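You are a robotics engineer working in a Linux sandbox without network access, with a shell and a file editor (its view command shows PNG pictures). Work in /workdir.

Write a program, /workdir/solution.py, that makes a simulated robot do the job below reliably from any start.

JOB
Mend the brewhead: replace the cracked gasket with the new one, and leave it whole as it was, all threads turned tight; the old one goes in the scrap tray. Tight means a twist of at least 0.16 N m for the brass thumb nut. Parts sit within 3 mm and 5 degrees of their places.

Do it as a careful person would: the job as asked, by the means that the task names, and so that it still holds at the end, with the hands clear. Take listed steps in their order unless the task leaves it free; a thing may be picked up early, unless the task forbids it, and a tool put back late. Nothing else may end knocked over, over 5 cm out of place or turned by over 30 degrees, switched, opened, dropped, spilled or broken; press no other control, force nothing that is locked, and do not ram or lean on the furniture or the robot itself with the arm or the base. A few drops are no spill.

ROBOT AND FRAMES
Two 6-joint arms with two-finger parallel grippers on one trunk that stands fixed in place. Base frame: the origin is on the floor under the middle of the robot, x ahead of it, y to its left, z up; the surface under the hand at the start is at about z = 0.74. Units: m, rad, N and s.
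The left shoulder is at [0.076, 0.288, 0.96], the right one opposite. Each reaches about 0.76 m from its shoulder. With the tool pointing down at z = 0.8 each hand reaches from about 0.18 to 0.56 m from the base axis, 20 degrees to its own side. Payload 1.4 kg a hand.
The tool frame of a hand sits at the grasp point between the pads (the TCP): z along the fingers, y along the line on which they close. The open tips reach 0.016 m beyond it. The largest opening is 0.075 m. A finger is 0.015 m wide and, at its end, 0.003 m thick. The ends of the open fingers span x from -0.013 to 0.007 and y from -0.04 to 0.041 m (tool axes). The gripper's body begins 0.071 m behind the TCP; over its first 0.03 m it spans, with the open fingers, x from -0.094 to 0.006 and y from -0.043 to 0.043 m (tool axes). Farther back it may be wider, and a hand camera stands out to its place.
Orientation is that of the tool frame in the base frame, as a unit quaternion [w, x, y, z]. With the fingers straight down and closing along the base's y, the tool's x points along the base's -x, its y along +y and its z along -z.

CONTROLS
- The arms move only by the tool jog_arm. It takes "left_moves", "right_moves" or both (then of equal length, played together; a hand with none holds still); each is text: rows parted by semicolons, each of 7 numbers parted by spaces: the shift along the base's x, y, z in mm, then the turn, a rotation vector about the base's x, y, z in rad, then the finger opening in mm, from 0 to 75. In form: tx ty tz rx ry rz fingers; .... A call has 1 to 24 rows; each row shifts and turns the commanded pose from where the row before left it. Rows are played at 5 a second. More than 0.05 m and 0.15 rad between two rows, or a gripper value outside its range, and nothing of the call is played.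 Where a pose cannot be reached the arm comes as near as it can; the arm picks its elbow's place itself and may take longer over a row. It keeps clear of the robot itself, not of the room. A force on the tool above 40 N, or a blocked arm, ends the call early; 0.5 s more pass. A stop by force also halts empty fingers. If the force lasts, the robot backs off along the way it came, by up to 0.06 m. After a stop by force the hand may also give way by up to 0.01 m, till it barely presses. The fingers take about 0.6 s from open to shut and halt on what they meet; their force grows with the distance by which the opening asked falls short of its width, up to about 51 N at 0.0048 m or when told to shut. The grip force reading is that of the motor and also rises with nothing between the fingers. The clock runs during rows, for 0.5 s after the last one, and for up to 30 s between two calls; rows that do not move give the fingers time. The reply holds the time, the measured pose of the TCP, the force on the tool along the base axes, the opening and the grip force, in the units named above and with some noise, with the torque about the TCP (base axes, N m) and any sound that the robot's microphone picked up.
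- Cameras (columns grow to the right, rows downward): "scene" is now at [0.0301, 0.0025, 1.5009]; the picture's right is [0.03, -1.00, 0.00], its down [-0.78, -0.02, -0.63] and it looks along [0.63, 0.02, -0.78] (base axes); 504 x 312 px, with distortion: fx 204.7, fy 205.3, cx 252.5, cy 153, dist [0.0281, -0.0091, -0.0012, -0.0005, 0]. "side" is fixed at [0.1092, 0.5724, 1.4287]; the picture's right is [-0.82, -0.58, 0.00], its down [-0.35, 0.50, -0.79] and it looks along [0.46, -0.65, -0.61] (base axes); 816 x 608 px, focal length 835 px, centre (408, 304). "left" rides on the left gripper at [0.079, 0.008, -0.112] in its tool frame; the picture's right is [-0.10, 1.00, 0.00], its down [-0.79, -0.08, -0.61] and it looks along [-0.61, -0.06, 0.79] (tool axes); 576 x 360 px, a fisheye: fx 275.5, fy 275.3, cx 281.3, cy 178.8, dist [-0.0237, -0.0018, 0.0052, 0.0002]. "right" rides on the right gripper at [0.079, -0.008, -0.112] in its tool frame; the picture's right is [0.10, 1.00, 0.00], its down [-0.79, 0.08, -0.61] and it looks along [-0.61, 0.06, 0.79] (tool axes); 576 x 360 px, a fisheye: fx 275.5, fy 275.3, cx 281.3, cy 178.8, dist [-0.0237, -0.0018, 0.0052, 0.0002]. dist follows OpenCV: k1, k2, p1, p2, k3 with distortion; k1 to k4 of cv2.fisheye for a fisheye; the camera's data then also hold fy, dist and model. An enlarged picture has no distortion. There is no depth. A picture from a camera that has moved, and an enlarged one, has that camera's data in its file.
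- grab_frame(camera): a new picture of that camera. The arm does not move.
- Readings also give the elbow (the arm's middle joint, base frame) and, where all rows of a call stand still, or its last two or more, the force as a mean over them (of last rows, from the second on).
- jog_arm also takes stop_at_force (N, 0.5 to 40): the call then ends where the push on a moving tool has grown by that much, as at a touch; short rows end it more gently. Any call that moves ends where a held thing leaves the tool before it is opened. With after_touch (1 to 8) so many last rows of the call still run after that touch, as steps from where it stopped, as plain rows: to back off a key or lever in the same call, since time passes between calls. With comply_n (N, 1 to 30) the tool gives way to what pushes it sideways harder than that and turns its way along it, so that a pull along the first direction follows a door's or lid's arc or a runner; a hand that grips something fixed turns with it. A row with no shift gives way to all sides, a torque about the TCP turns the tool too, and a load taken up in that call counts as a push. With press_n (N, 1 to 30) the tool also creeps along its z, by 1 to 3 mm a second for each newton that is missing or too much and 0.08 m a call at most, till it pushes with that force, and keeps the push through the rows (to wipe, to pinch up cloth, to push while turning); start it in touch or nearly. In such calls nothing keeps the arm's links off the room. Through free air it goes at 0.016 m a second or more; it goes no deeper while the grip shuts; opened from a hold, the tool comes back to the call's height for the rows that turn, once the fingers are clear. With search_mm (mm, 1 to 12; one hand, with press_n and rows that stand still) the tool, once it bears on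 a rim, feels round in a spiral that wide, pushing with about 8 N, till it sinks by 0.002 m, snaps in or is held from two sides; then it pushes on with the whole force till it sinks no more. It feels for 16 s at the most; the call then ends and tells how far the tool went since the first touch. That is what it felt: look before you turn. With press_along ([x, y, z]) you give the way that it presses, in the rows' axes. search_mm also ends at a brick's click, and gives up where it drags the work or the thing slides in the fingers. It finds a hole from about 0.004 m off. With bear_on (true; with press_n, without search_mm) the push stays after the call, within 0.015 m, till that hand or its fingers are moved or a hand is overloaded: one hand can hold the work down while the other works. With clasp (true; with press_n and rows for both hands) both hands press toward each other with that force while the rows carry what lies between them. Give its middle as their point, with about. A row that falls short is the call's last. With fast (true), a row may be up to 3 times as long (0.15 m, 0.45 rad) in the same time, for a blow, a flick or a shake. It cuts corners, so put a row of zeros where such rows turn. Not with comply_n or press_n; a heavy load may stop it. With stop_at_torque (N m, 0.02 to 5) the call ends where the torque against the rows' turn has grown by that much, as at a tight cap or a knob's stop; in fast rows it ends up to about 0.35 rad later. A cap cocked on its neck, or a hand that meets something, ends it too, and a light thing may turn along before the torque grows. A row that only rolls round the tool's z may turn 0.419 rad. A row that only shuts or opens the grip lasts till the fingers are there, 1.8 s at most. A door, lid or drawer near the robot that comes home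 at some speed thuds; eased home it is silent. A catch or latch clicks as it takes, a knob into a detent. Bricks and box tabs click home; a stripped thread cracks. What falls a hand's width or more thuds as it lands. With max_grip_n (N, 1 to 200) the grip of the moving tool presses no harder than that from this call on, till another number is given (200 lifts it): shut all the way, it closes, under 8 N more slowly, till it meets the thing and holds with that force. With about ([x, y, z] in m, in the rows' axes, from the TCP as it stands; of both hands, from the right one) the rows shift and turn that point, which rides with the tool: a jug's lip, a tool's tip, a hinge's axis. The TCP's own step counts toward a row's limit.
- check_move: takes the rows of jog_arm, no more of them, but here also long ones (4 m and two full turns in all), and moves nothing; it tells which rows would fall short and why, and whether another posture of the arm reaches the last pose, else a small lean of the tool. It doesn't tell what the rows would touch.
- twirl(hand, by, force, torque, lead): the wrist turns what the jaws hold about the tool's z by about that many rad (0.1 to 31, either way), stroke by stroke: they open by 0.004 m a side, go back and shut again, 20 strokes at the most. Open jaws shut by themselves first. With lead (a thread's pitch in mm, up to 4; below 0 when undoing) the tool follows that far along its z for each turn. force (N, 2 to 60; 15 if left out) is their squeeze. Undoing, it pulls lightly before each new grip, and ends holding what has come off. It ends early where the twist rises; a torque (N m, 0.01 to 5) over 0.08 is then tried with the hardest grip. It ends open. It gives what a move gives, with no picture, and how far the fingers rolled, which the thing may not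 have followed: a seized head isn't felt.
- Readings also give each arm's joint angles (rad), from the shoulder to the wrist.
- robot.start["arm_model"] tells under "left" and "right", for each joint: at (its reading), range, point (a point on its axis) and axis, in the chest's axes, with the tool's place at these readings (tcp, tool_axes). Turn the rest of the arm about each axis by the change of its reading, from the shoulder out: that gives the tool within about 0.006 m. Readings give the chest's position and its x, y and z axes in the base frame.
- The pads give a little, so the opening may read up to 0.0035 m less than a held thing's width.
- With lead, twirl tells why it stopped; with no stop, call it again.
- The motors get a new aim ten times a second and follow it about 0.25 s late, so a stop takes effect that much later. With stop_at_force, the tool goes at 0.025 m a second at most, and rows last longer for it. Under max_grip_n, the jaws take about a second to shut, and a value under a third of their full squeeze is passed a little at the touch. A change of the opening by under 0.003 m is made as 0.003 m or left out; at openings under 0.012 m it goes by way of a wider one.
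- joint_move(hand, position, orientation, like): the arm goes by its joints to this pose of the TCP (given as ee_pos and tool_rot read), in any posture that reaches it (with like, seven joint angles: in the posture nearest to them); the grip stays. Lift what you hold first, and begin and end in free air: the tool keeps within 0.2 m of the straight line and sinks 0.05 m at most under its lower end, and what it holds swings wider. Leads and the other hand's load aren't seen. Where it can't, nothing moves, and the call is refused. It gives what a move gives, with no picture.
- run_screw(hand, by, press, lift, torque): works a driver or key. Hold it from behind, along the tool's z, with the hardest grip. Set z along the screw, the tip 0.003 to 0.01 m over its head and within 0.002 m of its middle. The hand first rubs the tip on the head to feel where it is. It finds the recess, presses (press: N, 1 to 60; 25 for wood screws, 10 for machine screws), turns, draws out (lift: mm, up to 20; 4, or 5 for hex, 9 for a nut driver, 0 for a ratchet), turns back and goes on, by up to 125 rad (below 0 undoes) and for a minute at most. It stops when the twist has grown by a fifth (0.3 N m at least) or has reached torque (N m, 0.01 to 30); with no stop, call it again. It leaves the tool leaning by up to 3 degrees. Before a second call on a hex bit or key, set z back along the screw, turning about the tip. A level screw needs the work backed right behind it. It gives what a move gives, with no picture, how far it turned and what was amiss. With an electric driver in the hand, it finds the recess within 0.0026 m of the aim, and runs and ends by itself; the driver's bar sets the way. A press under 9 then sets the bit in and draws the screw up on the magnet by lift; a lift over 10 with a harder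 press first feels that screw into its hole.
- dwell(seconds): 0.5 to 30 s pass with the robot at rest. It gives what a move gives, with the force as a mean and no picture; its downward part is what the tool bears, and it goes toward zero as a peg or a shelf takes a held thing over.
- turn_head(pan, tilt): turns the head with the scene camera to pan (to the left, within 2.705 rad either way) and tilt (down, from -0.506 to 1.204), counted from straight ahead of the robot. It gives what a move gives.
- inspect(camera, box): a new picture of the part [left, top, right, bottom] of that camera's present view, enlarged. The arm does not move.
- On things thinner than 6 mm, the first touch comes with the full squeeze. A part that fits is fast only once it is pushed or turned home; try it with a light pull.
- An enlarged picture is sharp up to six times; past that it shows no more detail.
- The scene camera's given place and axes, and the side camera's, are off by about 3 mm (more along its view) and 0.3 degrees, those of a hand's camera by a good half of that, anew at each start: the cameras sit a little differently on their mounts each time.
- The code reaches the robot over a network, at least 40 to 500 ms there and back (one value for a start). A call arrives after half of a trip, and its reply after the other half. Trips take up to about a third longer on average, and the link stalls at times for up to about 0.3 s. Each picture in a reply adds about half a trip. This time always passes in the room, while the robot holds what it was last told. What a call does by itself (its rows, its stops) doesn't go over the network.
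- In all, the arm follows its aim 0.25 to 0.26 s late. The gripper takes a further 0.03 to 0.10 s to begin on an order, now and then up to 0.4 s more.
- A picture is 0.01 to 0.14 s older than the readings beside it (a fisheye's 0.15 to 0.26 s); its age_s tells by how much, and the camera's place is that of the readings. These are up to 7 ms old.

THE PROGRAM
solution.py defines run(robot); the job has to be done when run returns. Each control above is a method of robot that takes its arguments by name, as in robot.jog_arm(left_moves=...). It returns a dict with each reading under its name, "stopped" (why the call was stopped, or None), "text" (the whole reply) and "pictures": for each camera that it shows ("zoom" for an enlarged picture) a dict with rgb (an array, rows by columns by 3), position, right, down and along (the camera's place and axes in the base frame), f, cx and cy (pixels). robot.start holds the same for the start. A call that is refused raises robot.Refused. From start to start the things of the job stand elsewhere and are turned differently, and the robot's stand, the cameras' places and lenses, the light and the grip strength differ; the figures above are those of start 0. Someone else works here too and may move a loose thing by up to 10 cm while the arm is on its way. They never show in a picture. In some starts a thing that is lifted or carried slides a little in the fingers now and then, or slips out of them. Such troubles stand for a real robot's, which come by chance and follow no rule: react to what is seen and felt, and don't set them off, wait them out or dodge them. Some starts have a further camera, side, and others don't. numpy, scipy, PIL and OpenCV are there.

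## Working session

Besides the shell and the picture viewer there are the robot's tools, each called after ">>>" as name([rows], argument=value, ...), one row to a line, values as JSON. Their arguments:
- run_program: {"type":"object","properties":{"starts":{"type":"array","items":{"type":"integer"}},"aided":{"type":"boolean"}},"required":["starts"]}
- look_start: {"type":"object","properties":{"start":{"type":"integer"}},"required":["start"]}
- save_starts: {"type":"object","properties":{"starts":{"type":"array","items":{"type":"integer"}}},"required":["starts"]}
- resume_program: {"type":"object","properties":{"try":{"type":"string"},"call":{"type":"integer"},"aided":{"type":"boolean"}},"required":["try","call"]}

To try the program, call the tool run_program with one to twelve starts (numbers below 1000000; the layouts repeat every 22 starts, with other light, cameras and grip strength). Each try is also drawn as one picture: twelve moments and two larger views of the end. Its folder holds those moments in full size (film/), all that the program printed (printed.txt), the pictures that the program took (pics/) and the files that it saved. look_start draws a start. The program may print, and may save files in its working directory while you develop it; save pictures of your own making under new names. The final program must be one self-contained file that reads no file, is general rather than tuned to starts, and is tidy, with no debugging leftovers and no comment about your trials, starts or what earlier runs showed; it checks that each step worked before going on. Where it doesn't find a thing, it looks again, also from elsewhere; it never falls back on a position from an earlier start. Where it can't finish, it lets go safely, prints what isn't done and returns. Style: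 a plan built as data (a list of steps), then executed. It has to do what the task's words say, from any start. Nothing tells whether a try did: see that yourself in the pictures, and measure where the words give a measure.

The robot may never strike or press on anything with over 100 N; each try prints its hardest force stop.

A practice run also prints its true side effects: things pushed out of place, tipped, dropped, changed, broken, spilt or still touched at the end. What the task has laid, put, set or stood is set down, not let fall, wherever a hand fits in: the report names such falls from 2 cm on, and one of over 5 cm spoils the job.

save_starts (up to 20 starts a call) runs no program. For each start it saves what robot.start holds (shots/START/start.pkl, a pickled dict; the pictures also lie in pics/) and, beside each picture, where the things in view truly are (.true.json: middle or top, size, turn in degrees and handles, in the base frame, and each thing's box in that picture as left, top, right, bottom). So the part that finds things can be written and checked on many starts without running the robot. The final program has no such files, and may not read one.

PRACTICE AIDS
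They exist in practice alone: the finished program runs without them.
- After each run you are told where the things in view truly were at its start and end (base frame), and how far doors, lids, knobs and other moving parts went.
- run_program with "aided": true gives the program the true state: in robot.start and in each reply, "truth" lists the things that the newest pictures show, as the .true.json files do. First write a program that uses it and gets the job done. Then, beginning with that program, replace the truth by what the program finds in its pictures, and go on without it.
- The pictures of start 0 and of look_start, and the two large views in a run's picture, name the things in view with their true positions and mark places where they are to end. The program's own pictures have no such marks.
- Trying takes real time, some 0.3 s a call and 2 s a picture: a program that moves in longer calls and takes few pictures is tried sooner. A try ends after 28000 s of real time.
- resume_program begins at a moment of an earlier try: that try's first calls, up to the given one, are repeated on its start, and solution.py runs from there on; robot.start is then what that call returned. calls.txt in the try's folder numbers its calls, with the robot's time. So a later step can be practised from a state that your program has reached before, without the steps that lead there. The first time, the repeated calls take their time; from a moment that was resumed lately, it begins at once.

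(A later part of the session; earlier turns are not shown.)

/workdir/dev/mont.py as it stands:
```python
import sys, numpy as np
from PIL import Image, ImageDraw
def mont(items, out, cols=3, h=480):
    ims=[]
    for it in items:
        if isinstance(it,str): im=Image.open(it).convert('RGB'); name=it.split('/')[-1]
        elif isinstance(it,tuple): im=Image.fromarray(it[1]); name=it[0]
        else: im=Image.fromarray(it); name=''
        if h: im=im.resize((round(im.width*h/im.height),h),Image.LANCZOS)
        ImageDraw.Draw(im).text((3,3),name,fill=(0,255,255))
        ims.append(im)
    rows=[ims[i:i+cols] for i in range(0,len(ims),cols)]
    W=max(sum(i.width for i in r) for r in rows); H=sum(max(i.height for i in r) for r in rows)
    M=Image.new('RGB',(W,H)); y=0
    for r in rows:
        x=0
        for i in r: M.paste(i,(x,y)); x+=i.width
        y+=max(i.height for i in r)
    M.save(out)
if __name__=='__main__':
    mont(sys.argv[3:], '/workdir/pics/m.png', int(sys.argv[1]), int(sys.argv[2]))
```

>>> run_program(starts=[0,1,2,4,5,8], aided=true)

```text
start 0: the program ran to its end; ended at 69 s after 58 calls; force stops 0; side effects: none; picture: runs/003_start0/film.png
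truly, at the start (base frame, m): new gasket middle [0.496, -0.061, 0.746], turned -95.0 degrees; shower screen middle [0.55, 0.13, 0.807], turned -90.0 degrees; black clamp plate middle [0.55, 0.13, 0.81], turned -90.0 degrees; brass thumb nut middle [0.55, 0.176, 0.824], turned -90.0 degrees; brass thumb nut middle [0.55, 0.084, 0.824], turned -90.0 degrees; cracked gasket middle [0.55, 0.13, 0.796], turned -90.0 degrees; scrap tray top [0.55, -0.19, 0.744], turned -90.0 degrees; scrap tray middle [0.55, -0.19, 0.752], turned -90.0 degrees
truly, at the end (base frame, m): new gasket middle [0.496, -0.061, 0.746], turned -95.0 degrees; shower screen middle [0.55, 0.13, 0.807], turned -90.0 degrees; black clamp plate middle [0.55, 0.13, 0.81], turned -90.0 degrees; brass thumb nut middle [0.55, 0.176, 0.824], turned -90.0 degrees; brass thumb nut middle [0.55, 0.084, 0.824], turned -90.0 degrees; cracked gasket middle [0.55, 0.13, 0.796], turned -90.0 degrees; scrap tray top [0.55, -0.19, 0.744], turned -90.0 degrees; leaflet middle [0.715, 0.119, 0.873], turned -92.0 degrees; scrap tray middle [0.55, -0.19, 0.752], turned -90.0 degrees
 -0.23  0.23] q [-0.002, 0.202, 0.0, 1.923, 1.012, 1.569, 0.0] F [-1.3, 0.1, -0.6] None
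left t 11.1 err mm [-0.2  0.7  0. ] deg [-0.11 -0.23  0.23] q [-0.003, 0.202, 0.0, 1.923, 1.012, 1.569, 0.0] F [-0.5, 0.4, -0.1] None
left t 12.6 err mm [-0.2  0.6  0. ] deg [-0.11 -0.23  0.23] q [-0.003, 0.202, 0.0, 1.923, 1.012, 1.569, 0.0] F [-0.6, -0.2, -0.1] None
left t 14.5 err mm [-0.2  0.6  0. ] deg [-0.11 -0.23  0.23] q [-0.003, 0.202, 0.0, 1.923, 1.012, 1.569, 0.002] F [-0.7, -0.1, 0.0] None
left t 15.9 err mm [-0.2  0.5  0. ] deg [-0.11 -0.23  0.23] q [-0.003, 0.202, 0.0, 1.923, 1.012, 1.569, 0.0] F [-0.2, 0.7, 0.0] None
left t 18.5 err mm [-0.5  0.1  0. ] deg [-0.69 -0.46  0.11] q [0.379, 0.759, 0.0, 1.094, 1.278, 1.562, 0.38] F [-3.6, 1.6, -1.1] None
left t 21.4 err mm [-0.3 -0.3 -2.9] deg [ 0.25  0.66 -0.07] q [0.426, 0.597, 0.0, 1.707, 0.529, 1.71, 0.403] F [3.2, -0.4, -0.2] None
left t 24.8 err mm [ 2.2 -0.5  1. ] deg [-0.24 -0.01  0.27] q [0.492, 0.504, 0.0, 2.182, -0.318, 1.932, 0.351] F [0.9, -1.3, -0.3] None
left t 29.1 err mm [-0.2 -1.3  0.6] deg [ 0.25 -0.33  0.38] q [0.202, 0.648, 0.0, 1.433, 0.819, 1.318, -0.806] F [-3.1, 0.7, -0.6] None
left t 32.5 err mm [-0.5  0.3  1. ] deg [ 0.31 -0.39  0.44] q [-0.052, 0.866, 0.0, 1.344, 0.798, 0.798, -1.389] F [-2.6, -1.2, -0.1] None
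left t 35.9 err mm [ 0.7 -0.4  1.6] deg [-0.14 -0.49  0.05] q [0.204, 0.916, 0.0, 0.908, 1.211, 1.326, -1.18] F [-1.6, 0.6, -0.6] None
left t 42.1 err mm [-0.7 -0.5  1.2] deg [-0.32 -0.22 -0.11] q [0.44, 0.96, 0.0, 0.831, 1.251, 1.904, 1.295] F [-1.8, 1.0, -0.8] None
left t 45.1 err mm [-0.4 -0.1  1.2] deg [-0.14 -0.08  0.74] q [0.463, 1.04, 0.0, 0.698, 1.155, 1.934, 0.955] F [-9.1, 5.5, -1.1] None
left t 49.0 err mm [-1.3 -1.9 -2.9] deg [0.24 0.17 0.17] q [0.421, 0.878, 0.0, 1.03, 0.801, 1.574, 0.002] F [1.7, -2.0, -0.2] None
left t 53.2 err mm [-1.2 -2.  -1. ] deg [ 0.09 -0.07  0.15] q [0.372, 1.054, 0.0, 0.677, 1.171, 1.204, -0.977] F [-1.2, 0.3, -0.6] None
left t 56.4 err mm [-2.3 -2.  -4.4] deg [0.02 0.33 0.24] q [0.223, 0.96, 0.0, 0.857, 1.192, 1.25, -1.145] F [0.0, -0.4, -0.5] None
left t 60.7 err mm [-1.3  0.4 -3.4] deg [0.17 0.48 0.13] q [0.248, 0.831, 0.0, 1.1, 0.871, 1.573, 0.003] F [-0.9, -0.2, -1.6] None
left t 65.1 err mm [-0.5 -0.5  1.5] deg [-0.03 -0.35  0.06] q [0.278, 0.944, 0.0, 0.862, 1.182, 1.888, 1.129] F [-3.3, 1.1, -0.8] None
left t 69.1 err mm [-0.6  0.4 -1.7] deg [0.18 0.57 0.64] q [0.38, 0.389, 0.0, 1.518, 0.756, 1.761, 0.344] F [2.4, -0.9, 0.6] None

start 1: the program ran to its end; ended at 70 s after 58 calls; force stops 0; side effects: none; picture: runs/003_start1/film.png
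truly, at the start (base frame, m): new gasket middle [0.498, -0.03, 0.746], turned -80.0 degrees; shower screen middle [0.55, 0.13, 0.807], turned -90.0 degrees; black clamp plate middle [0.55, 0.13, 0.81], turned -90.0 degrees; brass thumb nut middle [0.55, 0.176, 0.824], turned -90.0 degrees; brass thumb nut middle [0.55, 0.084, 0.824], turned -90.0 degrees; cracked gasket middle [0.55, 0.13, 0.796], turned -90.0 degrees; scrap tray top [0.55, -0.19, 0.744], turned -90.0 degrees; scrap tray middle [0.55, -0.19, 0.752], turned -90.0 degrees
truly, at the end (base frame, m): new gasket middle [0.498, -0.03, 0.746], turned -80.0 degrees; shower screen middle [0.55, 0.13, 0.807], turned -90.0 degrees; black clamp plate middle [0.55, 0.13, 0.81], turned -90.0 degrees; brass thumb nut middle [0.55, 0.176, 0.824], turned -90.0 degrees; brass thumb nut middle [0.55, 0.084, 0.824], turned -90.0 degrees; cracked gasket middle [0.55, 0.13, 0.796], turned -90.0 degrees; scrap tray top [0.55, -0.19, 0.744], turned -90.0 degrees; leaflet middle [0.767, 0.065, 0.873], turned -89.0 degrees; scrap tray middle [0.55, -0.19, 0.752], turned -90.0 degrees
[ 0.   -0.46 -0.11] q [-0.003, 0.197, 0.0, 1.916, 1.019, 1.571, -0.003] F [-0.7, 1.4, 1.5] None
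left t 10.6 err mm [-0.2  1.   1.2] deg [ 0.   -0.11 -0.11] q [-0.003, 0.202, 0.0, 1.918, 1.019, 1.571, -0.003] F [-0.7, 1.1, -0.3] None
left t 12.2 err mm [0.1 1.  1.3] deg [ 0.   -0.11 -0.11] q [-0.003, 0.202, 0.0, 1.916, 1.019, 1.571, -0.003] F [0.2, 0.4, 1.2] None
left t 13.7 err mm [0.1 1.  1.3] deg [ 0.   -0.11 -0.11] q [-0.003, 0.202, 0.0, 1.916, 1.019, 1.571, -0.003] F [1.1, 0.0, 0.1] None
left t 15.3 err mm [0.1 1.  1.3] deg [ 0.   -0.23 -0.11] q [-0.003, 0.202, 0.0, 1.916, 1.019, 1.571, -0.003] F [-0.8, 0.4, -0.5] None
left t 17.9 err mm [-0.6  1.2  0.7] deg [-0.46 -0.46 -0.23] q [0.377, 0.759, 0.0, 1.094, 1.279, 1.566, 0.374] F [-3.4, 2.3, -2.0] None
left t 21.0 err mm [ 0.2  0.7 -1.9] deg [ 0.15  0.3  -0.21] q [0.424, 0.592, 0.0, 1.712, 0.525, 1.712, 0.4] F [1.6, -0.2, -0.6] None
left t 24.4 err mm [0.9 0.  0. ] deg [-0.3   0.35  0.12] q [0.49, 0.503, 0.0, 2.185, -0.318, 1.925, 0.349] F [0.5, 0.4, -0.3] None
left t 28.9 err mm [-1.3 -0.6  1.1] deg [ 0.08 -0.25  0.09] q [0.201, 0.644, 0.0, 1.436, 0.822, 1.316, -0.815] F [-2.1, 0.3, 0.0] None
left t 32.4 err mm [-0.5  0.3  1.8] deg [ 0.45 -0.23  0.39] q [-0.052, 0.866, 0.0, 1.339, 0.805, 0.801, -1.391] F [-2.7, -0.4, 0.6] None
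left t 35.8 err mm [0.5 0.6 1.3] deg [-0.28 -0.69 -0.09] q [0.202, 0.906, 0.0, 0.929, 1.197, 1.325, -1.185] F [-1.7, 0.9, -0.1] None
left t 42.1 err mm [0.4 0.1 1.8] deg [-0.47 -0.16 -0.12] q [0.436, 0.963, 0.0, 0.822, 1.255, 1.901, 1.293] F [-0.9, 0.1, -0.1] None
left t 45.1 err mm [-0.6  0.6  3.2] deg [-0.31 -0.24  0.58] q [0.461, 1.03, 0.0, 0.709, 1.148, 1.932, 0.951] F [0.4, -0.4, 0.2] None
left t 49.2 err mm [-1.5 -1.3 -0.6] deg [0.24 0.17 0.17] q [0.419, 0.874, 0.0, 1.03, 0.805, 1.576, 0.002] F [-0.8, 0.3, -0.6] None
left t 53.4 err mm [-0.9 -1.4  1.9] deg [ 0.12 -0.65  0.53] q [0.372, 1.038, 0.0, 0.698, 1.157, 1.21, -0.974] F [-1.5, 0.5, -0.1] None
left t 56.7 err mm [-0.7 -2.7 -3.1] deg [-0.32  0.31  0.33] q [0.223, 0.967, 0.0, 0.838, 1.197, 1.246, -1.143] F [2.8, -1.1, -0.7] None
left t 61.1 err mm [-2.2  0.5 -3.3] deg [ 0.34  0.46 -0.18] q [0.25, 0.827, 0.0, 1.108, 0.867, 1.574, -0.002] F [1.3, 0.1, -0.4] None
left t 65.6 err mm [-0.4  0.6  1.6] deg [-0.09 -0.11 -0.17] q [0.276, 0.953, 0.0, 0.846, 1.192, 1.887, 1.121] F [-2.9, 0.8, -1.1] None
left t 69.8 err mm [-1.2  1.4 -1.9] deg [0.46 0.34 0.48] q [0.38, 0.382, 0.0, 1.527, 0.75, 1.765, 0.339] F [1.8, -1.2, 0.0] None

start 2: the program ran to its end; ended at 89 s after 58 calls; force stops 0; side effects: none; picture: runs/003_start2/film.png
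truly, at the start (base frame, m): new gasket middle [0.477, -0.054, 0.746], turned -84.0 degrees; shower screen middle [0.55, 0.13, 0.807], turned -90.0 degrees; black clamp plate middle [0.55, 0.13, 0.81], turned -90.0 degrees; brass thumb nut middle [0.55, 0.176, 0.824], turned -90.0 degrees; brass thumb nut middle [0.55, 0.084, 0.824], turned -90.0 degrees; cracked gasket middle [0.55, 0.13, 0.796], turned -90.0 degrees; scrap tray top [0.55, -0.19, 0.744], turned -90.0 degrees; scrap tray middle [0.55, -0.19, 0.752], turned -90.0 degrees
truly, at the end (base frame, m): new gasket middle [0.477, -0.054, 0.746], turned -84.0 degrees; shower screen middle [0.55, 0.13, 0.807], turned -90.0 degrees; black clamp plate middle [0.55, 0.13, 0.81], turned -90.0 degrees; brass thumb nut middle [0.55, 0.176, 0.824], turned -90.0 degrees; brass thumb nut middle [0.55, 0.084, 0.824], turned -90.0 degrees; cracked gasket middle [0.55, 0.13, 0.796], turned -90.0 degrees; scrap tray top [0.55, -0.19, 0.744], turned -90.0 degrees; leaflet middle [0.79, 0.04, 0.873], turned -89.0 degrees; scrap tray middle [0.55, -0.19, 0.752], turned -90.0 degrees
  ] q [-0.002, 0.206, 0.0, 1.913, 1.019, 1.576, -0.002] F [-0.1, 0.0, 0.8] None
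left t 13.8 err mm [ 0.7  0.8 -0.6] deg [ 0.   -0.23  0.  ] q [-0.002, 0.206, 0.0, 1.922, 1.011, 1.571, -0.002] F [-0.3, -0.1, -0.1] None
left t 16.0 err mm [ 0.8  0.8 -0.6] deg [ 0.11 -0.34  0.  ] q [-0.002, 0.206, 0.0, 1.922, 1.011, 1.573, -0.002] F [0.1, 0.1, 1.1] None
left t 18.2 err mm [ 0.8  0.8 -0.6] deg [ 0.11 -0.34  0.  ] q [-0.002, 0.206, 0.0, 1.922, 1.011, 1.573, -0.002] F [0.0, 0.5, 0.4] None
left t 20.9 err mm [ 0.8  0.8 -0.6] deg [ 0.11 -0.34  0.  ] q [-0.002, 0.206, 0.0, 1.922, 1.011, 1.573, -0.002] F [0.9, 0.0, 1.0] None
left t 23.8 err mm [-1.9  1.2 -1.9] deg [-0.34 -0.46  0.  ] q [0.379, 0.754, 0.0, 1.112, 1.269, 1.567, 0.379] F [-3.2, 1.9, -1.0] None
left t 27.8 err mm [ 0.2  0.4 -3.2] deg [-0.07  0.3  -0.25] q [0.424, 0.592, 0.0, 1.717, 0.517, 1.707, 0.398] F [2.2, -2.2, 1.0] None
left t 32.2 err mm [ 0.6 -1.7  0.8] deg [-0.3   0.1   0.12] q [0.496, 0.499, 0.0, 2.187, -0.318, 1.929, 0.353] F [0.3, 0.8, 0.7] None
left t 37.6 err mm [-1.5  1.   0.6] deg [ 0.23 -0.19  0.26] q [0.197, 0.642, 0.0, 1.44, 0.82, 1.318, -0.815] F [-2.9, 0.8, 0.2] None
left t 42.0 err mm [ 0.7 -0.9  0.6] deg [ 0.21 -0.02  0.29] q [-0.051, 0.876, 0.0, 1.325, 0.812, 0.798, -1.391] F [-2.6, 0.3, 0.5] None
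left t 46.4 err mm [-0.9 -2.1  0.5] deg [-0.37 -0.46 -0.21] q [0.206, 0.906, 0.0, 0.932, 1.196, 1.321, -1.182] F [-3.7, 0.9, -0.6] None
left t 53.6 err mm [-1.6  0.2  1.4] deg [-0.34  0.    0.18] q [0.44, 0.962, 0.0, 0.829, 1.257, 1.902, 1.3] F [-3.3, 2.9, 0.1] None
left t 57.6 err mm [-0.1  0.6  2.8] deg [-0.21 -0.07  0.47] q [0.461, 1.037, 0.0, 0.698, 1.154, 1.93, 0.948] F [1.0, 0.1, -0.5] None
left t 62.6 err mm [-1.9 -1.  -3.4] deg [0.18 0.41 0.14] q [0.419, 0.878, 0.0, 1.033, 0.801, 1.573, 0.002] F [1.2, -0.9, -0.8] None
left t 67.8 err mm [-0.5 -1.7  1.5] deg [ 0.01 -0.26  0.45] q [0.37, 1.052, 0.0, 0.67, 1.175, 1.204, -0.974] F [-5.1, 1.4, -1.1] None
left t 72.0 err mm [-2.5 -3.4 -1.9] deg [-0.21  0.22  0.25] q [0.225, 0.956, 0.0, 0.852, 1.194, 1.246, -1.143] F [0.1, -0.1, -0.3] None
left t 77.4 err mm [-1.4  0.4 -4.3] deg [-0.04  0.28 -0.12] q [0.248, 0.827, 0.0, 1.11, 0.862, 1.569, 0.002] F [3.0, -0.6, 0.1] None
left t 82.8 err mm [-1.2  0.5  1. ] deg [-0.19 -0.05  0.19] q [0.276, 0.944, 0.0, 0.862, 1.183, 1.887, 1.127] F [-3.3, 1.7, -1.3] None
left t 87.8 err mm [ 1.6  2.5 -1.1] deg [-0.02  0.2   0.95] q [0.375, 0.386, 0.0, 1.522, 0.747, 1.761, 0.342] F [2.5, -0.6, -0.1] None

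start 4: the program ran to its end; ended at 97 s after 58 calls; force stops 0; side effects: none; picture: runs/003_start4/film.png
truly, at the start (base frame, m): new gasket middle [0.479, -0.057, 0.746], turned -81.0 degrees; shower screen middle [0.55, 0.13, 0.807], turned -90.0 degrees; black clamp plate middle [0.55, 0.13, 0.81], turned -90.0 degrees; brass thumb nut middle [0.55, 0.176, 0.824], turned -90.0 degrees; brass thumb nut middle [0.55, 0.084, 0.824], turned -90.0 degrees; cracked gasket middle [0.55, 0.13, 0.796], turned -90.0 degrees; scrap tray top [0.55, -0.19, 0.744], turned -90.0 degrees; scrap tray middle [0.55, -0.19, 0.752], turned -90.0 degrees; leaflet middle [0.751, 0.237, 0.873], turned -77.0 degrees
truly, at the end (base frame, m): new gasket middle [0.479, -0.057, 0.746], turned -81.0 degrees; shower screen middle [0.55, 0.13, 0.807], turned -90.0 degrees; black clamp plate middle [0.55, 0.13, 0.81], turned -90.0 degrees; brass thumb nut middle [0.55, 0.176, 0.824], turned -90.0 degrees; brass thumb nut middle [0.55, 0.084, 0.824], turned -90.0 degrees; cracked gasket middle [0.55, 0.13, 0.796], turned -90.0 degrees; scrap tray top [0.55, -0.19, 0.744], turned -90.0 degrees; leaflet middle [0.751, 0.237, 0.873], turned -77.0 degrees; scrap tray middle [0.55, -0.19, 0.752], turned -90.0 degrees
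 deg [0.   0.11 0.11] q [-0.007, 0.202, 0.0, 1.918, 1.021, 1.571, -0.005] F [-0.9, 0.8, 0.2] None
left t 14.6 err mm [-1.   1.3  1.3] deg [0.   0.11 0.  ] q [-0.003, 0.202, 0.0, 1.918, 1.021, 1.571, -0.003] F [-0.8, 0.9, 0.2] None
left t 17.3 err mm [-1.   1.3  1.3] deg [0.   0.11 0.  ] q [-0.003, 0.202, 0.0, 1.918, 1.021, 1.571, -0.003] F [-1.0, 1.3, -0.8] None
left t 19.9 err mm [-1.   1.3  1.3] deg [0.   0.11 0.  ] q [-0.003, 0.202, 0.0, 1.918, 1.021, 1.571, -0.003] F [-1.2, 0.1, 0.5] None
left t 22.9 err mm [-1.   1.3  1.3] deg [0.   0.11 0.  ] q [-0.003, 0.202, 0.0, 1.918, 1.021, 1.571, -0.003] F [-0.3, 0.5, 0.4] None
left t 26.1 err mm [-1.3  0.5  1. ] deg [-0.34 -0.23 -0.11] q [0.379, 0.761, 0.0, 1.089, 1.286, 1.564, 0.377] F [-2.9, 1.8, -0.8] None
left t 30.5 err mm [ 0.1  0.8 -2.8] deg [ 0.17  0.66 -0.32] q [0.424, 0.597, 0.0, 1.707, 0.529, 1.709, 0.396] F [2.0, -0.9, -0.7] None
left t 35.2 err mm [ 1.4 -1.5  2. ] deg [-0.5  -0.05  0.28] q [0.494, 0.499, 0.0, 2.185, -0.318, 1.93, 0.356] F [1.1, 0.2, 0.6] None
left t 41.1 err mm [-0.9 -1.3  1.5] deg [ 0.17 -0.28  0.27] q [0.202, 0.644, 0.0, 1.435, 0.82, 1.318, -0.812] F [-1.1, -0.3, -0.9] None
left t 45.8 err mm [-0.6 -1.1  3.1] deg [ 0.5  -0.47  0.22] q [-0.049, 0.862, 0.0, 1.342, 0.803, 0.803, -1.391] F [-1.7, 0.0, -0.6] None
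left t 50.7 err mm [ 0.5 -0.3  1. ] deg [-0.44 -0.68  0.07] q [0.202, 0.908, 0.0, 0.929, 1.194, 1.323, -1.18] F [-2.0, 1.2, -0.4] None
left t 58.5 err mm [-0.5 -0.6  2.6] deg [-0.44 -0.05  0.16] q [0.44, 0.969, 0.0, 0.81, 1.269, 1.902, 1.3] F [-2.8, 1.7, -0.2] None
left t 62.9 err mm [0.2 0.5 2.3] deg [-0.25 -0.11  0.72] q [0.461, 1.044, 0.0, 0.686, 1.162, 1.932, 0.953] F [-2.3, 1.2, -0.5] None
left t 68.5 err mm [-3.2 -1.8 -3.7] deg [0.31 0.3  0.54] q [0.422, 0.874, 0.0, 1.042, 0.798, 1.58, 0.01] F [2.9, -1.3, 0.1] None
left t 74.2 err mm [-0.2 -3.2  1.8] deg [ 0.17 -0.25  0.45] q [0.374, 1.059, 0.0, 0.656, 1.182, 1.208, -0.97] F [-3.3, 0.6, 0.0] None
left t 78.8 err mm [-1.3 -2.6 -3.2] deg [-0.14  0.31  0.24] q [0.225, 0.963, 0.0, 0.845, 1.197, 1.248, -1.145] F [3.2, -0.4, 0.2] None
left t 84.8 err mm [-1.9 -0.6 -2.3] deg [-0.03  0.51 -0.02] q [0.25, 0.829, 0.0, 1.1, 0.873, 1.569, 0.005] F [1.2, 1.1, -0.5] None
left t 90.4 err mm [-1.1 -1.1  2.1] deg [-0.26  0.19 -0.05] q [0.278, 0.953, 0.0, 0.845, 1.197, 1.883, 1.127] F [-4.3, 1.4, -0.5] None
left t 95.8 err mm [-0.7  0.6 -2.7] deg [0.21 0.34 0.53] q [0.382, 0.386, 0.0, 1.527, 0.747, 1.765, 0.342] F [2.4, -1.1, 1.0] None

start 5: the program ran to its end; ended at 67 s after 58 calls; force stops 0; side effects: none; picture: runs/003_start5/film.png
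truly, at the start (base frame, m): new gasket middle [0.484, -0.087, 0.746], turned -85.0 degrees; shower screen middle [0.55, 0.13, 0.807], turned -90.0 degrees; black clamp plate middle [0.55, 0.13, 0.81], turned -90.0 degrees; brass thumb nut middle [0.55, 0.176, 0.824], turned -90.0 degrees; brass thumb nut middle [0.55, 0.084, 0.824], turned -90.0 degrees; cracked gasket middle [0.55, 0.13, 0.796], turned -90.0 degrees; scrap tray top [0.55, -0.19, 0.744], turned -90.0 degrees; scrap tray middle [0.55, -0.19, 0.752], turned -90.0 degrees
truly, at the end (base frame, m): new gasket middle [0.484, -0.087, 0.746], turned -85.0 degrees; shower screen middle [0.55, 0.13, 0.807], turned -90.0 degrees; black clamp plate middle [0.55, 0.13, 0.81], turned -90.0 degrees; brass thumb nut middle [0.55, 0.176, 0.824], turned -90.0 degrees; brass thumb nut middle [0.55, 0.084, 0.824], turned -90.0 degrees; cracked gasket middle [0.55, 0.13, 0.796], turned -90.0 degrees; scrap tray top [0.55, -0.19, 0.744], turned -90.0 degrees; leaflet middle [0.738, 0.222, 0.873], turned -79.0 degrees; scrap tray middle [0.55, -0.19, 0.752], turned -90.0 degrees
 [ 0.   -0.34 -0.23] q [0.002, 0.204, 0.0, 1.909, 1.023, 1.571, -0.002] F [-0.2, 0.2, 1.1] None
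left t 10.4 err mm [ 1.5 -1.2  2. ] deg [ 0.11 -0.11 -0.23] q [0.005, 0.208, 0.0, 1.908, 1.023, 1.573, 0.0] F [-0.3, -0.5, 1.4] None
left t 11.9 err mm [ 1.  -1.2  0.9] deg [ 0.11 -0.11 -0.23] q [0.005, 0.208, 0.0, 1.913, 1.019, 1.573, 0.0] F [0.6, -0.5, -0.9] None
left t 13.3 err mm [ 1.  -1.2  0.9] deg [ 0.11 -0.11 -0.23] q [0.005, 0.208, 0.0, 1.913, 1.019, 1.573, 0.0] F [-0.6, 0.4, 0.2] None
left t 14.7 err mm [ 1.  -1.2  0.9] deg [ 0.11 -0.11 -0.23] q [0.005, 0.208, 0.0, 1.913, 1.019, 1.573, 0.0] F [0.4, 0.0, 0.2] None
left t 17.2 err mm [-0.4  0.8  0.3] deg [-0.11 -0.23 -0.34] q [0.38, 0.77, 0.0, 1.079, 1.292, 1.571, 0.374] F [-3.1, 1.7, -1.3] None
left t 20.1 err mm [-1.3  0.  -1.9] deg [-0.23  0.55 -0.04] q [0.424, 0.59, 0.0, 1.716, 0.525, 1.705, 0.403] F [3.0, -0.8, -0.2] None
left t 23.4 err mm [ 2.  -0.5  1.9] deg [-0.41 -0.16  0.07] q [0.49, 0.497, 0.0, 2.189, -0.325, 1.925, 0.349] F [0.0, 0.6, 0.5] None
left t 27.7 err mm [0.1 0.7 0.9] deg [ 0.12 -0.41  0.12] q [0.197, 0.646, 0.0, 1.431, 0.822, 1.314, -0.817] F [-1.7, 0.1, 0.0] None
left t 31.1 err mm [-0.4  1.4  0.8] deg [ 0.38 -0.28  0.06] q [-0.056, 0.873, 0.0, 1.332, 0.813, 0.798, -1.401] F [-2.4, -1.0, 0.2] None
left t 34.4 err mm [ 0.  -0.1  2.9] deg [-0.05 -0.46 -0.37] q [0.204, 0.913, 0.0, 0.911, 1.213, 1.328, -1.185] F [-4.7, 0.8, -1.0] None
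left t 40.5 err mm [-0.7  0.2  0.8] deg [-0.43 -0.02  0.01] q [0.438, 0.96, 0.0, 0.833, 1.251, 1.902, 1.295] F [-3.0, 1.7, -1.3] None
left t 43.4 err mm [-0.2  0.4  1. ] deg [-0.3   0.04  0.21] q [0.461, 1.037, 0.0, 0.703, 1.148, 1.927, 0.944] F [0.3, -0.3, 0.0] None
left t 47.3 err mm [-1.2 -0.8 -3.6] deg [0.43 0.13 0.33] q [0.419, 0.878, 0.0, 1.035, 0.798, 1.578, 0.003] F [2.5, -1.1, 0.4] None
left t 51.4 err mm [-1.7 -0.5  1.6] deg [-0.07 -0.26  0.11] q [0.37, 1.04, 0.0, 0.695, 1.164, 1.203, -0.979] F [0.0, -0.4, -0.4] None
left t 54.5 err mm [ 1.  -2.8 -2.9] deg [-0.21  0.2   0.09] q [0.223, 0.976, 0.0, 0.82, 1.208, 1.246, -1.148] F [1.9, -0.4, 1.4] None
left t 58.8 err mm [-1.1  0.6 -2.8] deg [-0.13  0.64 -0.04] q [0.246, 0.833, 0.0, 1.094, 0.874, 1.567, 0.003] F [2.7, 1.1, 1.3] None
left t 63.1 err mm [-0.8  0.1  1.3] deg [-0.2  -0.41 -0.23] q [0.276, 0.939, 0.0, 0.871, 1.175, 1.887, 1.122] F [-2.9, 0.7, -0.9] None
left t 67.0 err mm [ 0.9  1.4 -2.3] deg [-0.01  0.34  0.47] q [0.377, 0.386, 0.0, 1.525, 0.744, 1.758, 0.339] F [0.9, -0.4, -0.5] None

start 8: the program ran to its end; ended at 71 s after 58 calls; force stops 0; side effects: none; picture: runs/003_start8/film.png
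truly, at the start (base frame, m): new gasket middle [0.459, -0.066, 0.746], turned -76.0 degrees; shower screen middle [0.55, 0.13, 0.807], turned -90.0 degrees; black clamp plate middle [0.55, 0.13, 0.81], turned -90.0 degrees; brass thumb nut middle [0.55, 0.176, 0.824], turned -90.0 degrees; brass thumb nut middle [0.55, 0.084, 0.824], turned -90.0 degrees; cracked gasket middle [0.55, 0.13, 0.796], turned -90.0 degrees; scrap tray top [0.55, -0.19, 0.744], turned -90.0 degrees; scrap tray middle [0.55, -0.19, 0.752], turned -90.0 degrees
truly, at the end (base frame, m): new gasket middle [0.459, -0.066, 0.746], turned -76.0 degrees; shower screen middle [0.55, 0.13, 0.807], turned -90.0 degrees; black clamp plate middle [0.55, 0.13, 0.81], turned -90.0 degrees; brass thumb nut middle [0.55, 0.176, 0.824], turned -90.0 degrees; brass thumb nut middle [0.55, 0.084, 0.824], turned -90.0 degrees; cracked gasket middle [0.55, 0.13, 0.796], turned -90.0 degrees; scrap tray top [0.55, -0.19, 0.744], turned -90.0 degrees; leaflet middle [0.795, 0.135, 0.873], turned -91.0 degrees; scrap tray middle [0.55, -0.19, 0.752], turned -90.0 degrees
 [-0.11  0.    0.11] q [-0.002, 0.197, 0.0, 1.927, 1.018, 1.569, 0.0] F [-1.3, 0.4, -0.3] None
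left t 10.8 err mm [-1.5  0.4  0.2] deg [-0.11 -0.23  0.11] q [-0.002, 0.197, 0.0, 1.927, 1.014, 1.569, 0.0] F [-1.0, 0.6, 0.5] None
left t 12.4 err mm [-1.4  0.4  0.4] deg [-0.11 -0.23  0.11] q [-0.002, 0.197, 0.0, 1.927, 1.014, 1.569, 0.0] F [-0.3, -0.2, 0.8] None
left t 14.0 err mm [-1.2  0.4 -0.1] deg [-0.11 -0.34  0.11] q [-0.002, 0.197, 0.0, 1.929, 1.011, 1.569, 0.0] F [-0.4, 0.8, 0.4] None
left t 15.8 err mm [-1.8  0.3 -0.4] deg [-0.11  0.11  0.11] q [-0.002, 0.202, 0.0, 1.927, 1.014, 1.569, 0.0] F [0.0, 0.5, -0.3] None
left t 18.4 err mm [-1.1  1.3  0.7] deg [-0.34 -0.34 -0.11] q [0.379, 0.757, 0.0, 1.096, 1.281, 1.567, 0.377] F [-2.2, 1.6, -1.2] None
left t 21.6 err mm [-2.3  1.6 -3.6] deg [0.21 0.42 0.15] q [0.424, 0.588, 0.0, 1.726, 0.517, 1.712, 0.405] F [2.4, -1.5, -0.1] None
left t 25.1 err mm [ 1.1  0.6 -0.4] deg [-0.44  0.35  0.43] q [0.489, 0.504, 0.0, 2.185, -0.318, 1.927, 0.354] F [1.1, -1.0, 0.1] None
left t 29.6 err mm [ 0.7 -0.8  1.2] deg [-0.09 -0.29  0.18] q [0.199, 0.649, 0.0, 1.428, 0.822, 1.312, -0.813] F [-2.3, -0.2, 0.2] None
left t 33.1 err mm [2.  0.3 3.5] deg [ 0.29 -0.48  0.23] q [-0.052, 0.874, 0.0, 1.318, 0.82, 0.798, -1.398] F [4.6, -0.5, -0.4] None
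left t 36.6 err mm [-1.5  0.9  2.7] deg [-0.15 -0.18 -0.08] q [0.202, 0.908, 0.0, 0.922, 1.211, 1.326, -1.182] F [-3.4, 0.6, -1.1] None
left t 43.0 err mm [-1.5  0.5  2.5] deg [-0.41 -0.01 -0.09] q [0.438, 0.958, 0.0, 0.831, 1.257, 1.901, 1.295] F [-3.1, 1.5, -0.9] None
left t 46.1 err mm [-1.5  2.1  1.1] deg [-0.18 -0.07  0.36] q [0.461, 1.021, 0.0, 0.735, 1.133, 1.93, 0.944] F [-1.4, 1.6, -0.5] None
left t 50.2 err mm [-1.7 -1.7 -3. ] deg [0.33 0.15 0.31] q [0.421, 0.878, 0.0, 1.031, 0.801, 1.576, 0.005] F [2.6, -0.9, -0.1] None
left t 54.5 err mm [-1.5 -1.3  2.2] deg [ 0.03 -0.45  0.32] q [0.372, 1.038, 0.0, 0.693, 1.164, 1.206, -0.976] F [-4.0, -0.4, -0.6] None
left t 57.8 err mm [-0.3 -0.5 -3.4] deg [-0.26  0.56  0.28] q [0.22, 0.976, 0.0, 0.822, 1.211, 1.244, -1.15] F [-2.3, 0.6, -0.8] None
left t 62.4 err mm [-1.2  1.3 -3.3] deg [0.07 0.61 0.11] q [0.246, 0.833, 0.0, 1.096, 0.874, 1.573, 0.003] F [-0.2, 0.1, 0.2] None
left t 66.9 err mm [0.  1.5 1.9] deg [-0.17 -0.27 -0.1 ] q [0.272, 0.944, 0.0, 0.862, 1.182, 1.887, 1.121] F [-3.1, 0.8, -0.9] None
left t 71.0 err mm [-1.8  2.5 -2. ] deg [0.26 0.68 0.78] q [0.377, 0.382, 0.0, 1.527, 0.756, 1.761, 0.344] F [2.5, 0.1, 0.9] None
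```

```bash
cd /workdir; cd runs/003_start1/pics; ls *.png | tr '\n' ' '; python3 /workdir/dev/mont.py 3 520 004_scene.png 005_zoom.png 009_zoom.png 011_zoom.png 013_zoom.png 015_zoom.png 016_zoom.png 006_zoom.png; cp /workdir/pics/m.png /workdir/pics/m1.png;  python3 /workdir/dev/mont.py 4 480 019_zoom.png 022_zoom.png 025_zoom.png 028_zoom.png 031_zoom.png 034_zoom.png 037_zoom.png 040_zoom.png 043_zoom.png 046_zoom.png 049_zoom.png 055_zoom.png
```

```text
000_left.png 000_right.png 000_scene.png 000_side.png 005_scene.png 006_zoom.png 007_zoom.png 010_zoom.png 013_zoom.png 015_zoom.png 017_zoom.png 018_zoom.png 022_zoom.png 025_zoom.png 029_zoom.png 032_zoom.png 036_zoom.png 040_zoom.png 044_zoom.png 047_zoom.png 051_zoom.png 054_zoom.png 058_zoom.png 062_zoom.png 065_zoom.png 069_left.png Traceback (most recent call last):
  File "/workdir/dev/mont.py", line 21, in <module>
    mont(sys.argv[3:], '/workdir/pics/m.png', int(sys.argv[1]), int(sys.argv[2]))
    ~~~~^^^^^^^^^^^^^^^^^^^^^^^^^^^^^^^^^^^^^^^^^^^^^^^^^^^^^^^^^^^^^^^^^^^^^^^^^
  File "/workdir/dev/mont.py", line 6, in mont
    if isinstance(it,str): im=Image.open(it).convert('RGB'); name=it.split('/')[-1]
                              ~~~~~~~~~~^^^^
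    fp = builtins.open(filename, "rb")
FileNotFoundError: [Errno 2] No such file or directory: '004_scene.png'
Traceback (most recent call last):
  File "/workdir/dev/mont.py", line 21, in <module>
    mont(sys.argv[3:], '/workdir/pics/m.png', int(sys.argv[1]), int(sys.argv[2]))
    ~~~~^^^^^^^^^^^^^^^^^^^^^^^^^^^^^^^^^^^^^^^^^^^^^^^^^^^^^^^^^^^^^^^^^^^^^^^^^
  File "/workdir/dev/mont.py", line 6, in mont
    if isinstance(it,str): im=Image.open(it).convert('RGB'); name=it.split('/')[-1]
                              ~~~~~~~~~~^^^^
FileNotFoundError: [Errno 2] No such file or directory: '019_zoom.png'
```

View /workdir/pics/m1.png

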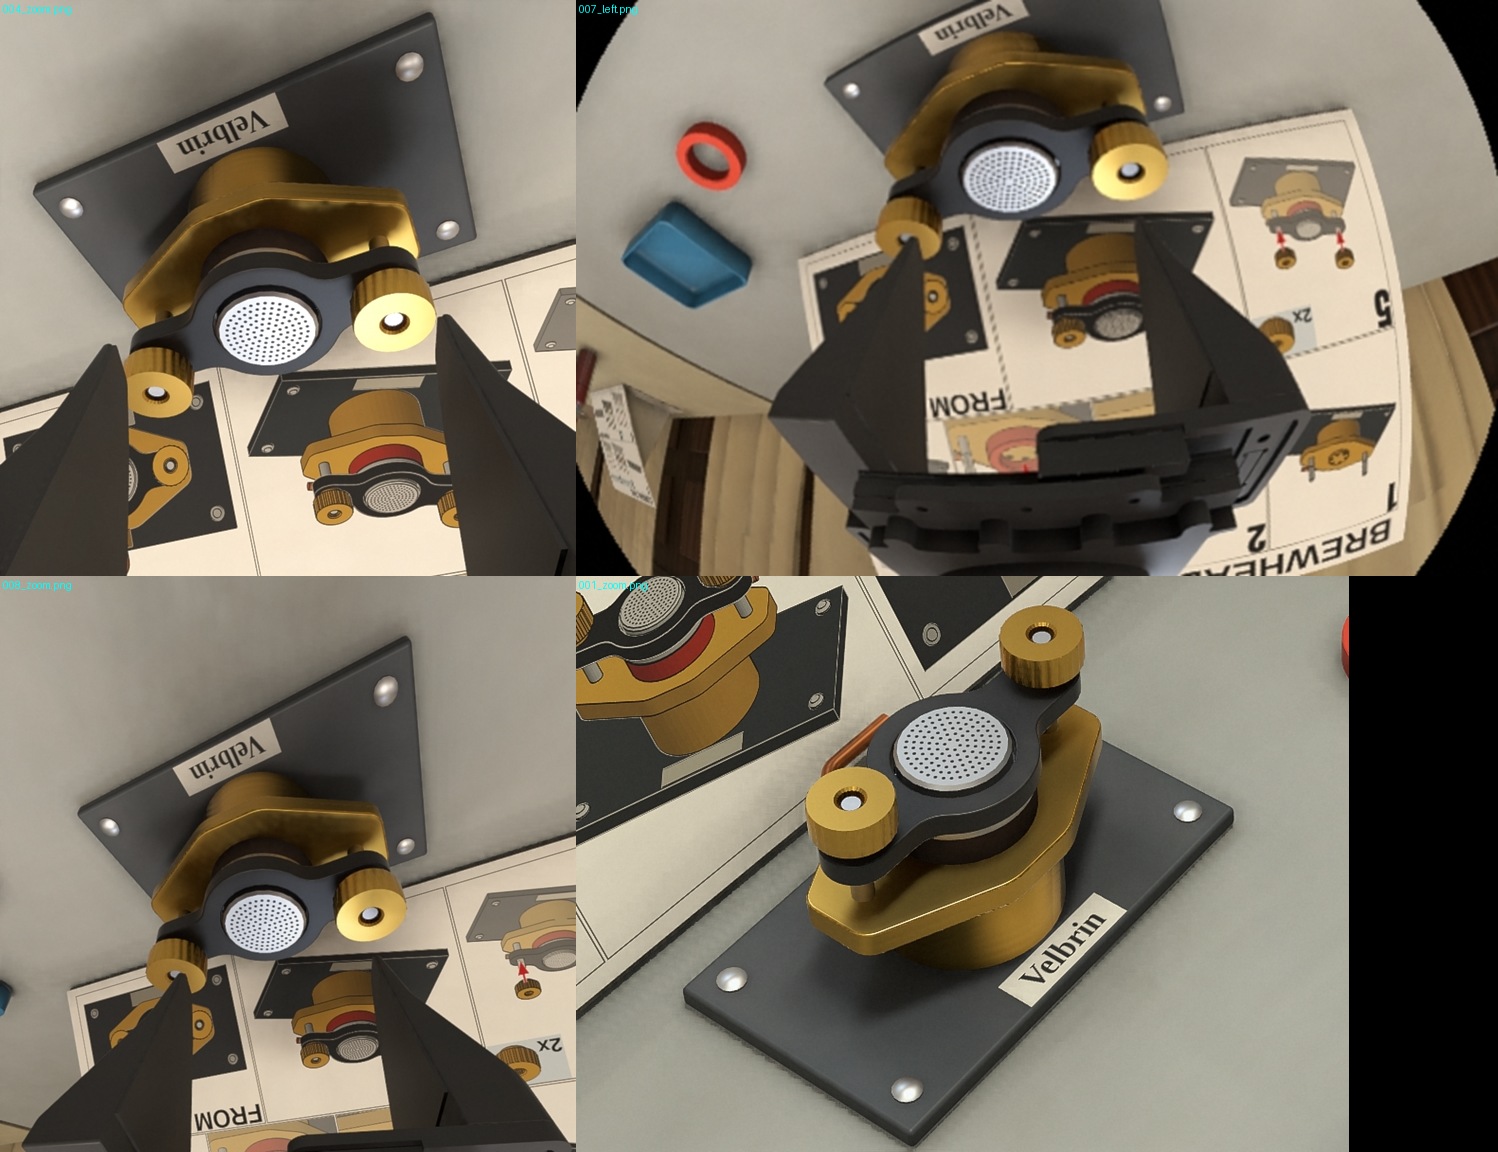

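View /workdir/pics/m.png

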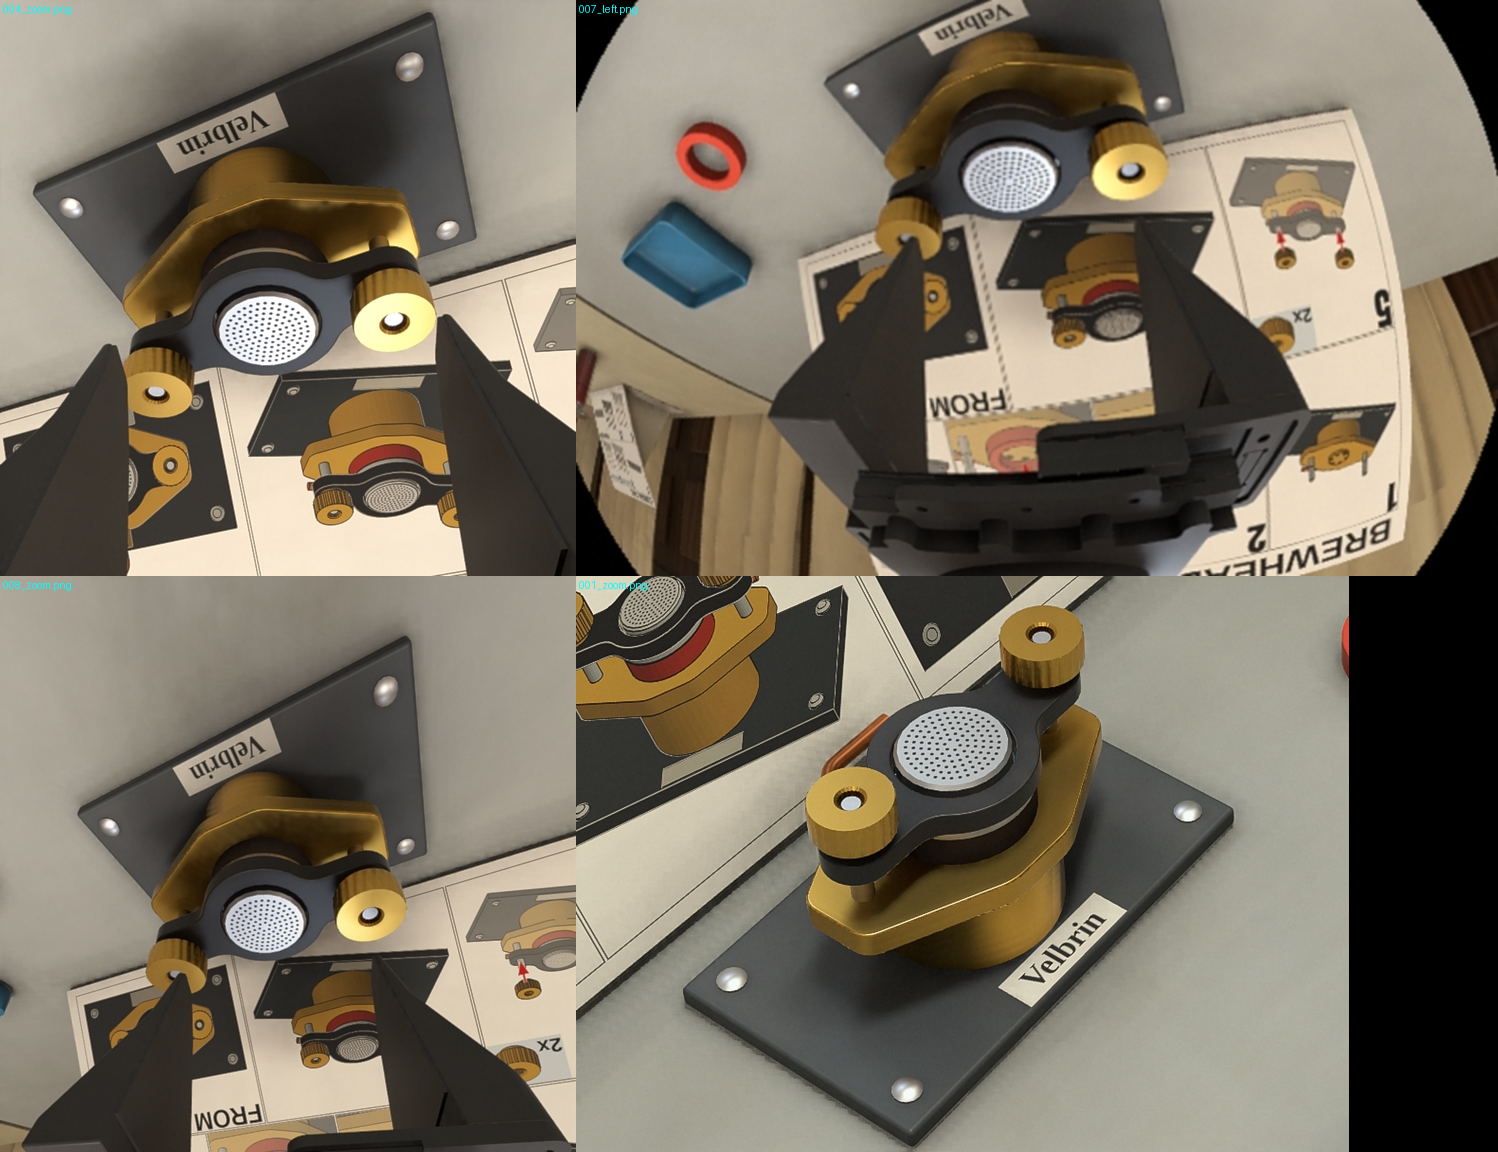

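```bash
cd /workdir/runs/003_start1/pics; python3 /workdir/dev/mont.py 3 500 005_scene.png 006_zoom.png 010_zoom.png 015_zoom.png 017_zoom.png 018_zoom.png; cp /workdir/pics/m.png /workdir/pics/m1.png;  python3 /workdir/dev/mont.py 4 460 022_zoom.png 025_zoom.png 029_zoom.png 036_zoom.png 040_zoom.png 047_zoom.png 054_zoom.png 065_zoom.png
```

```text
(no output)
```

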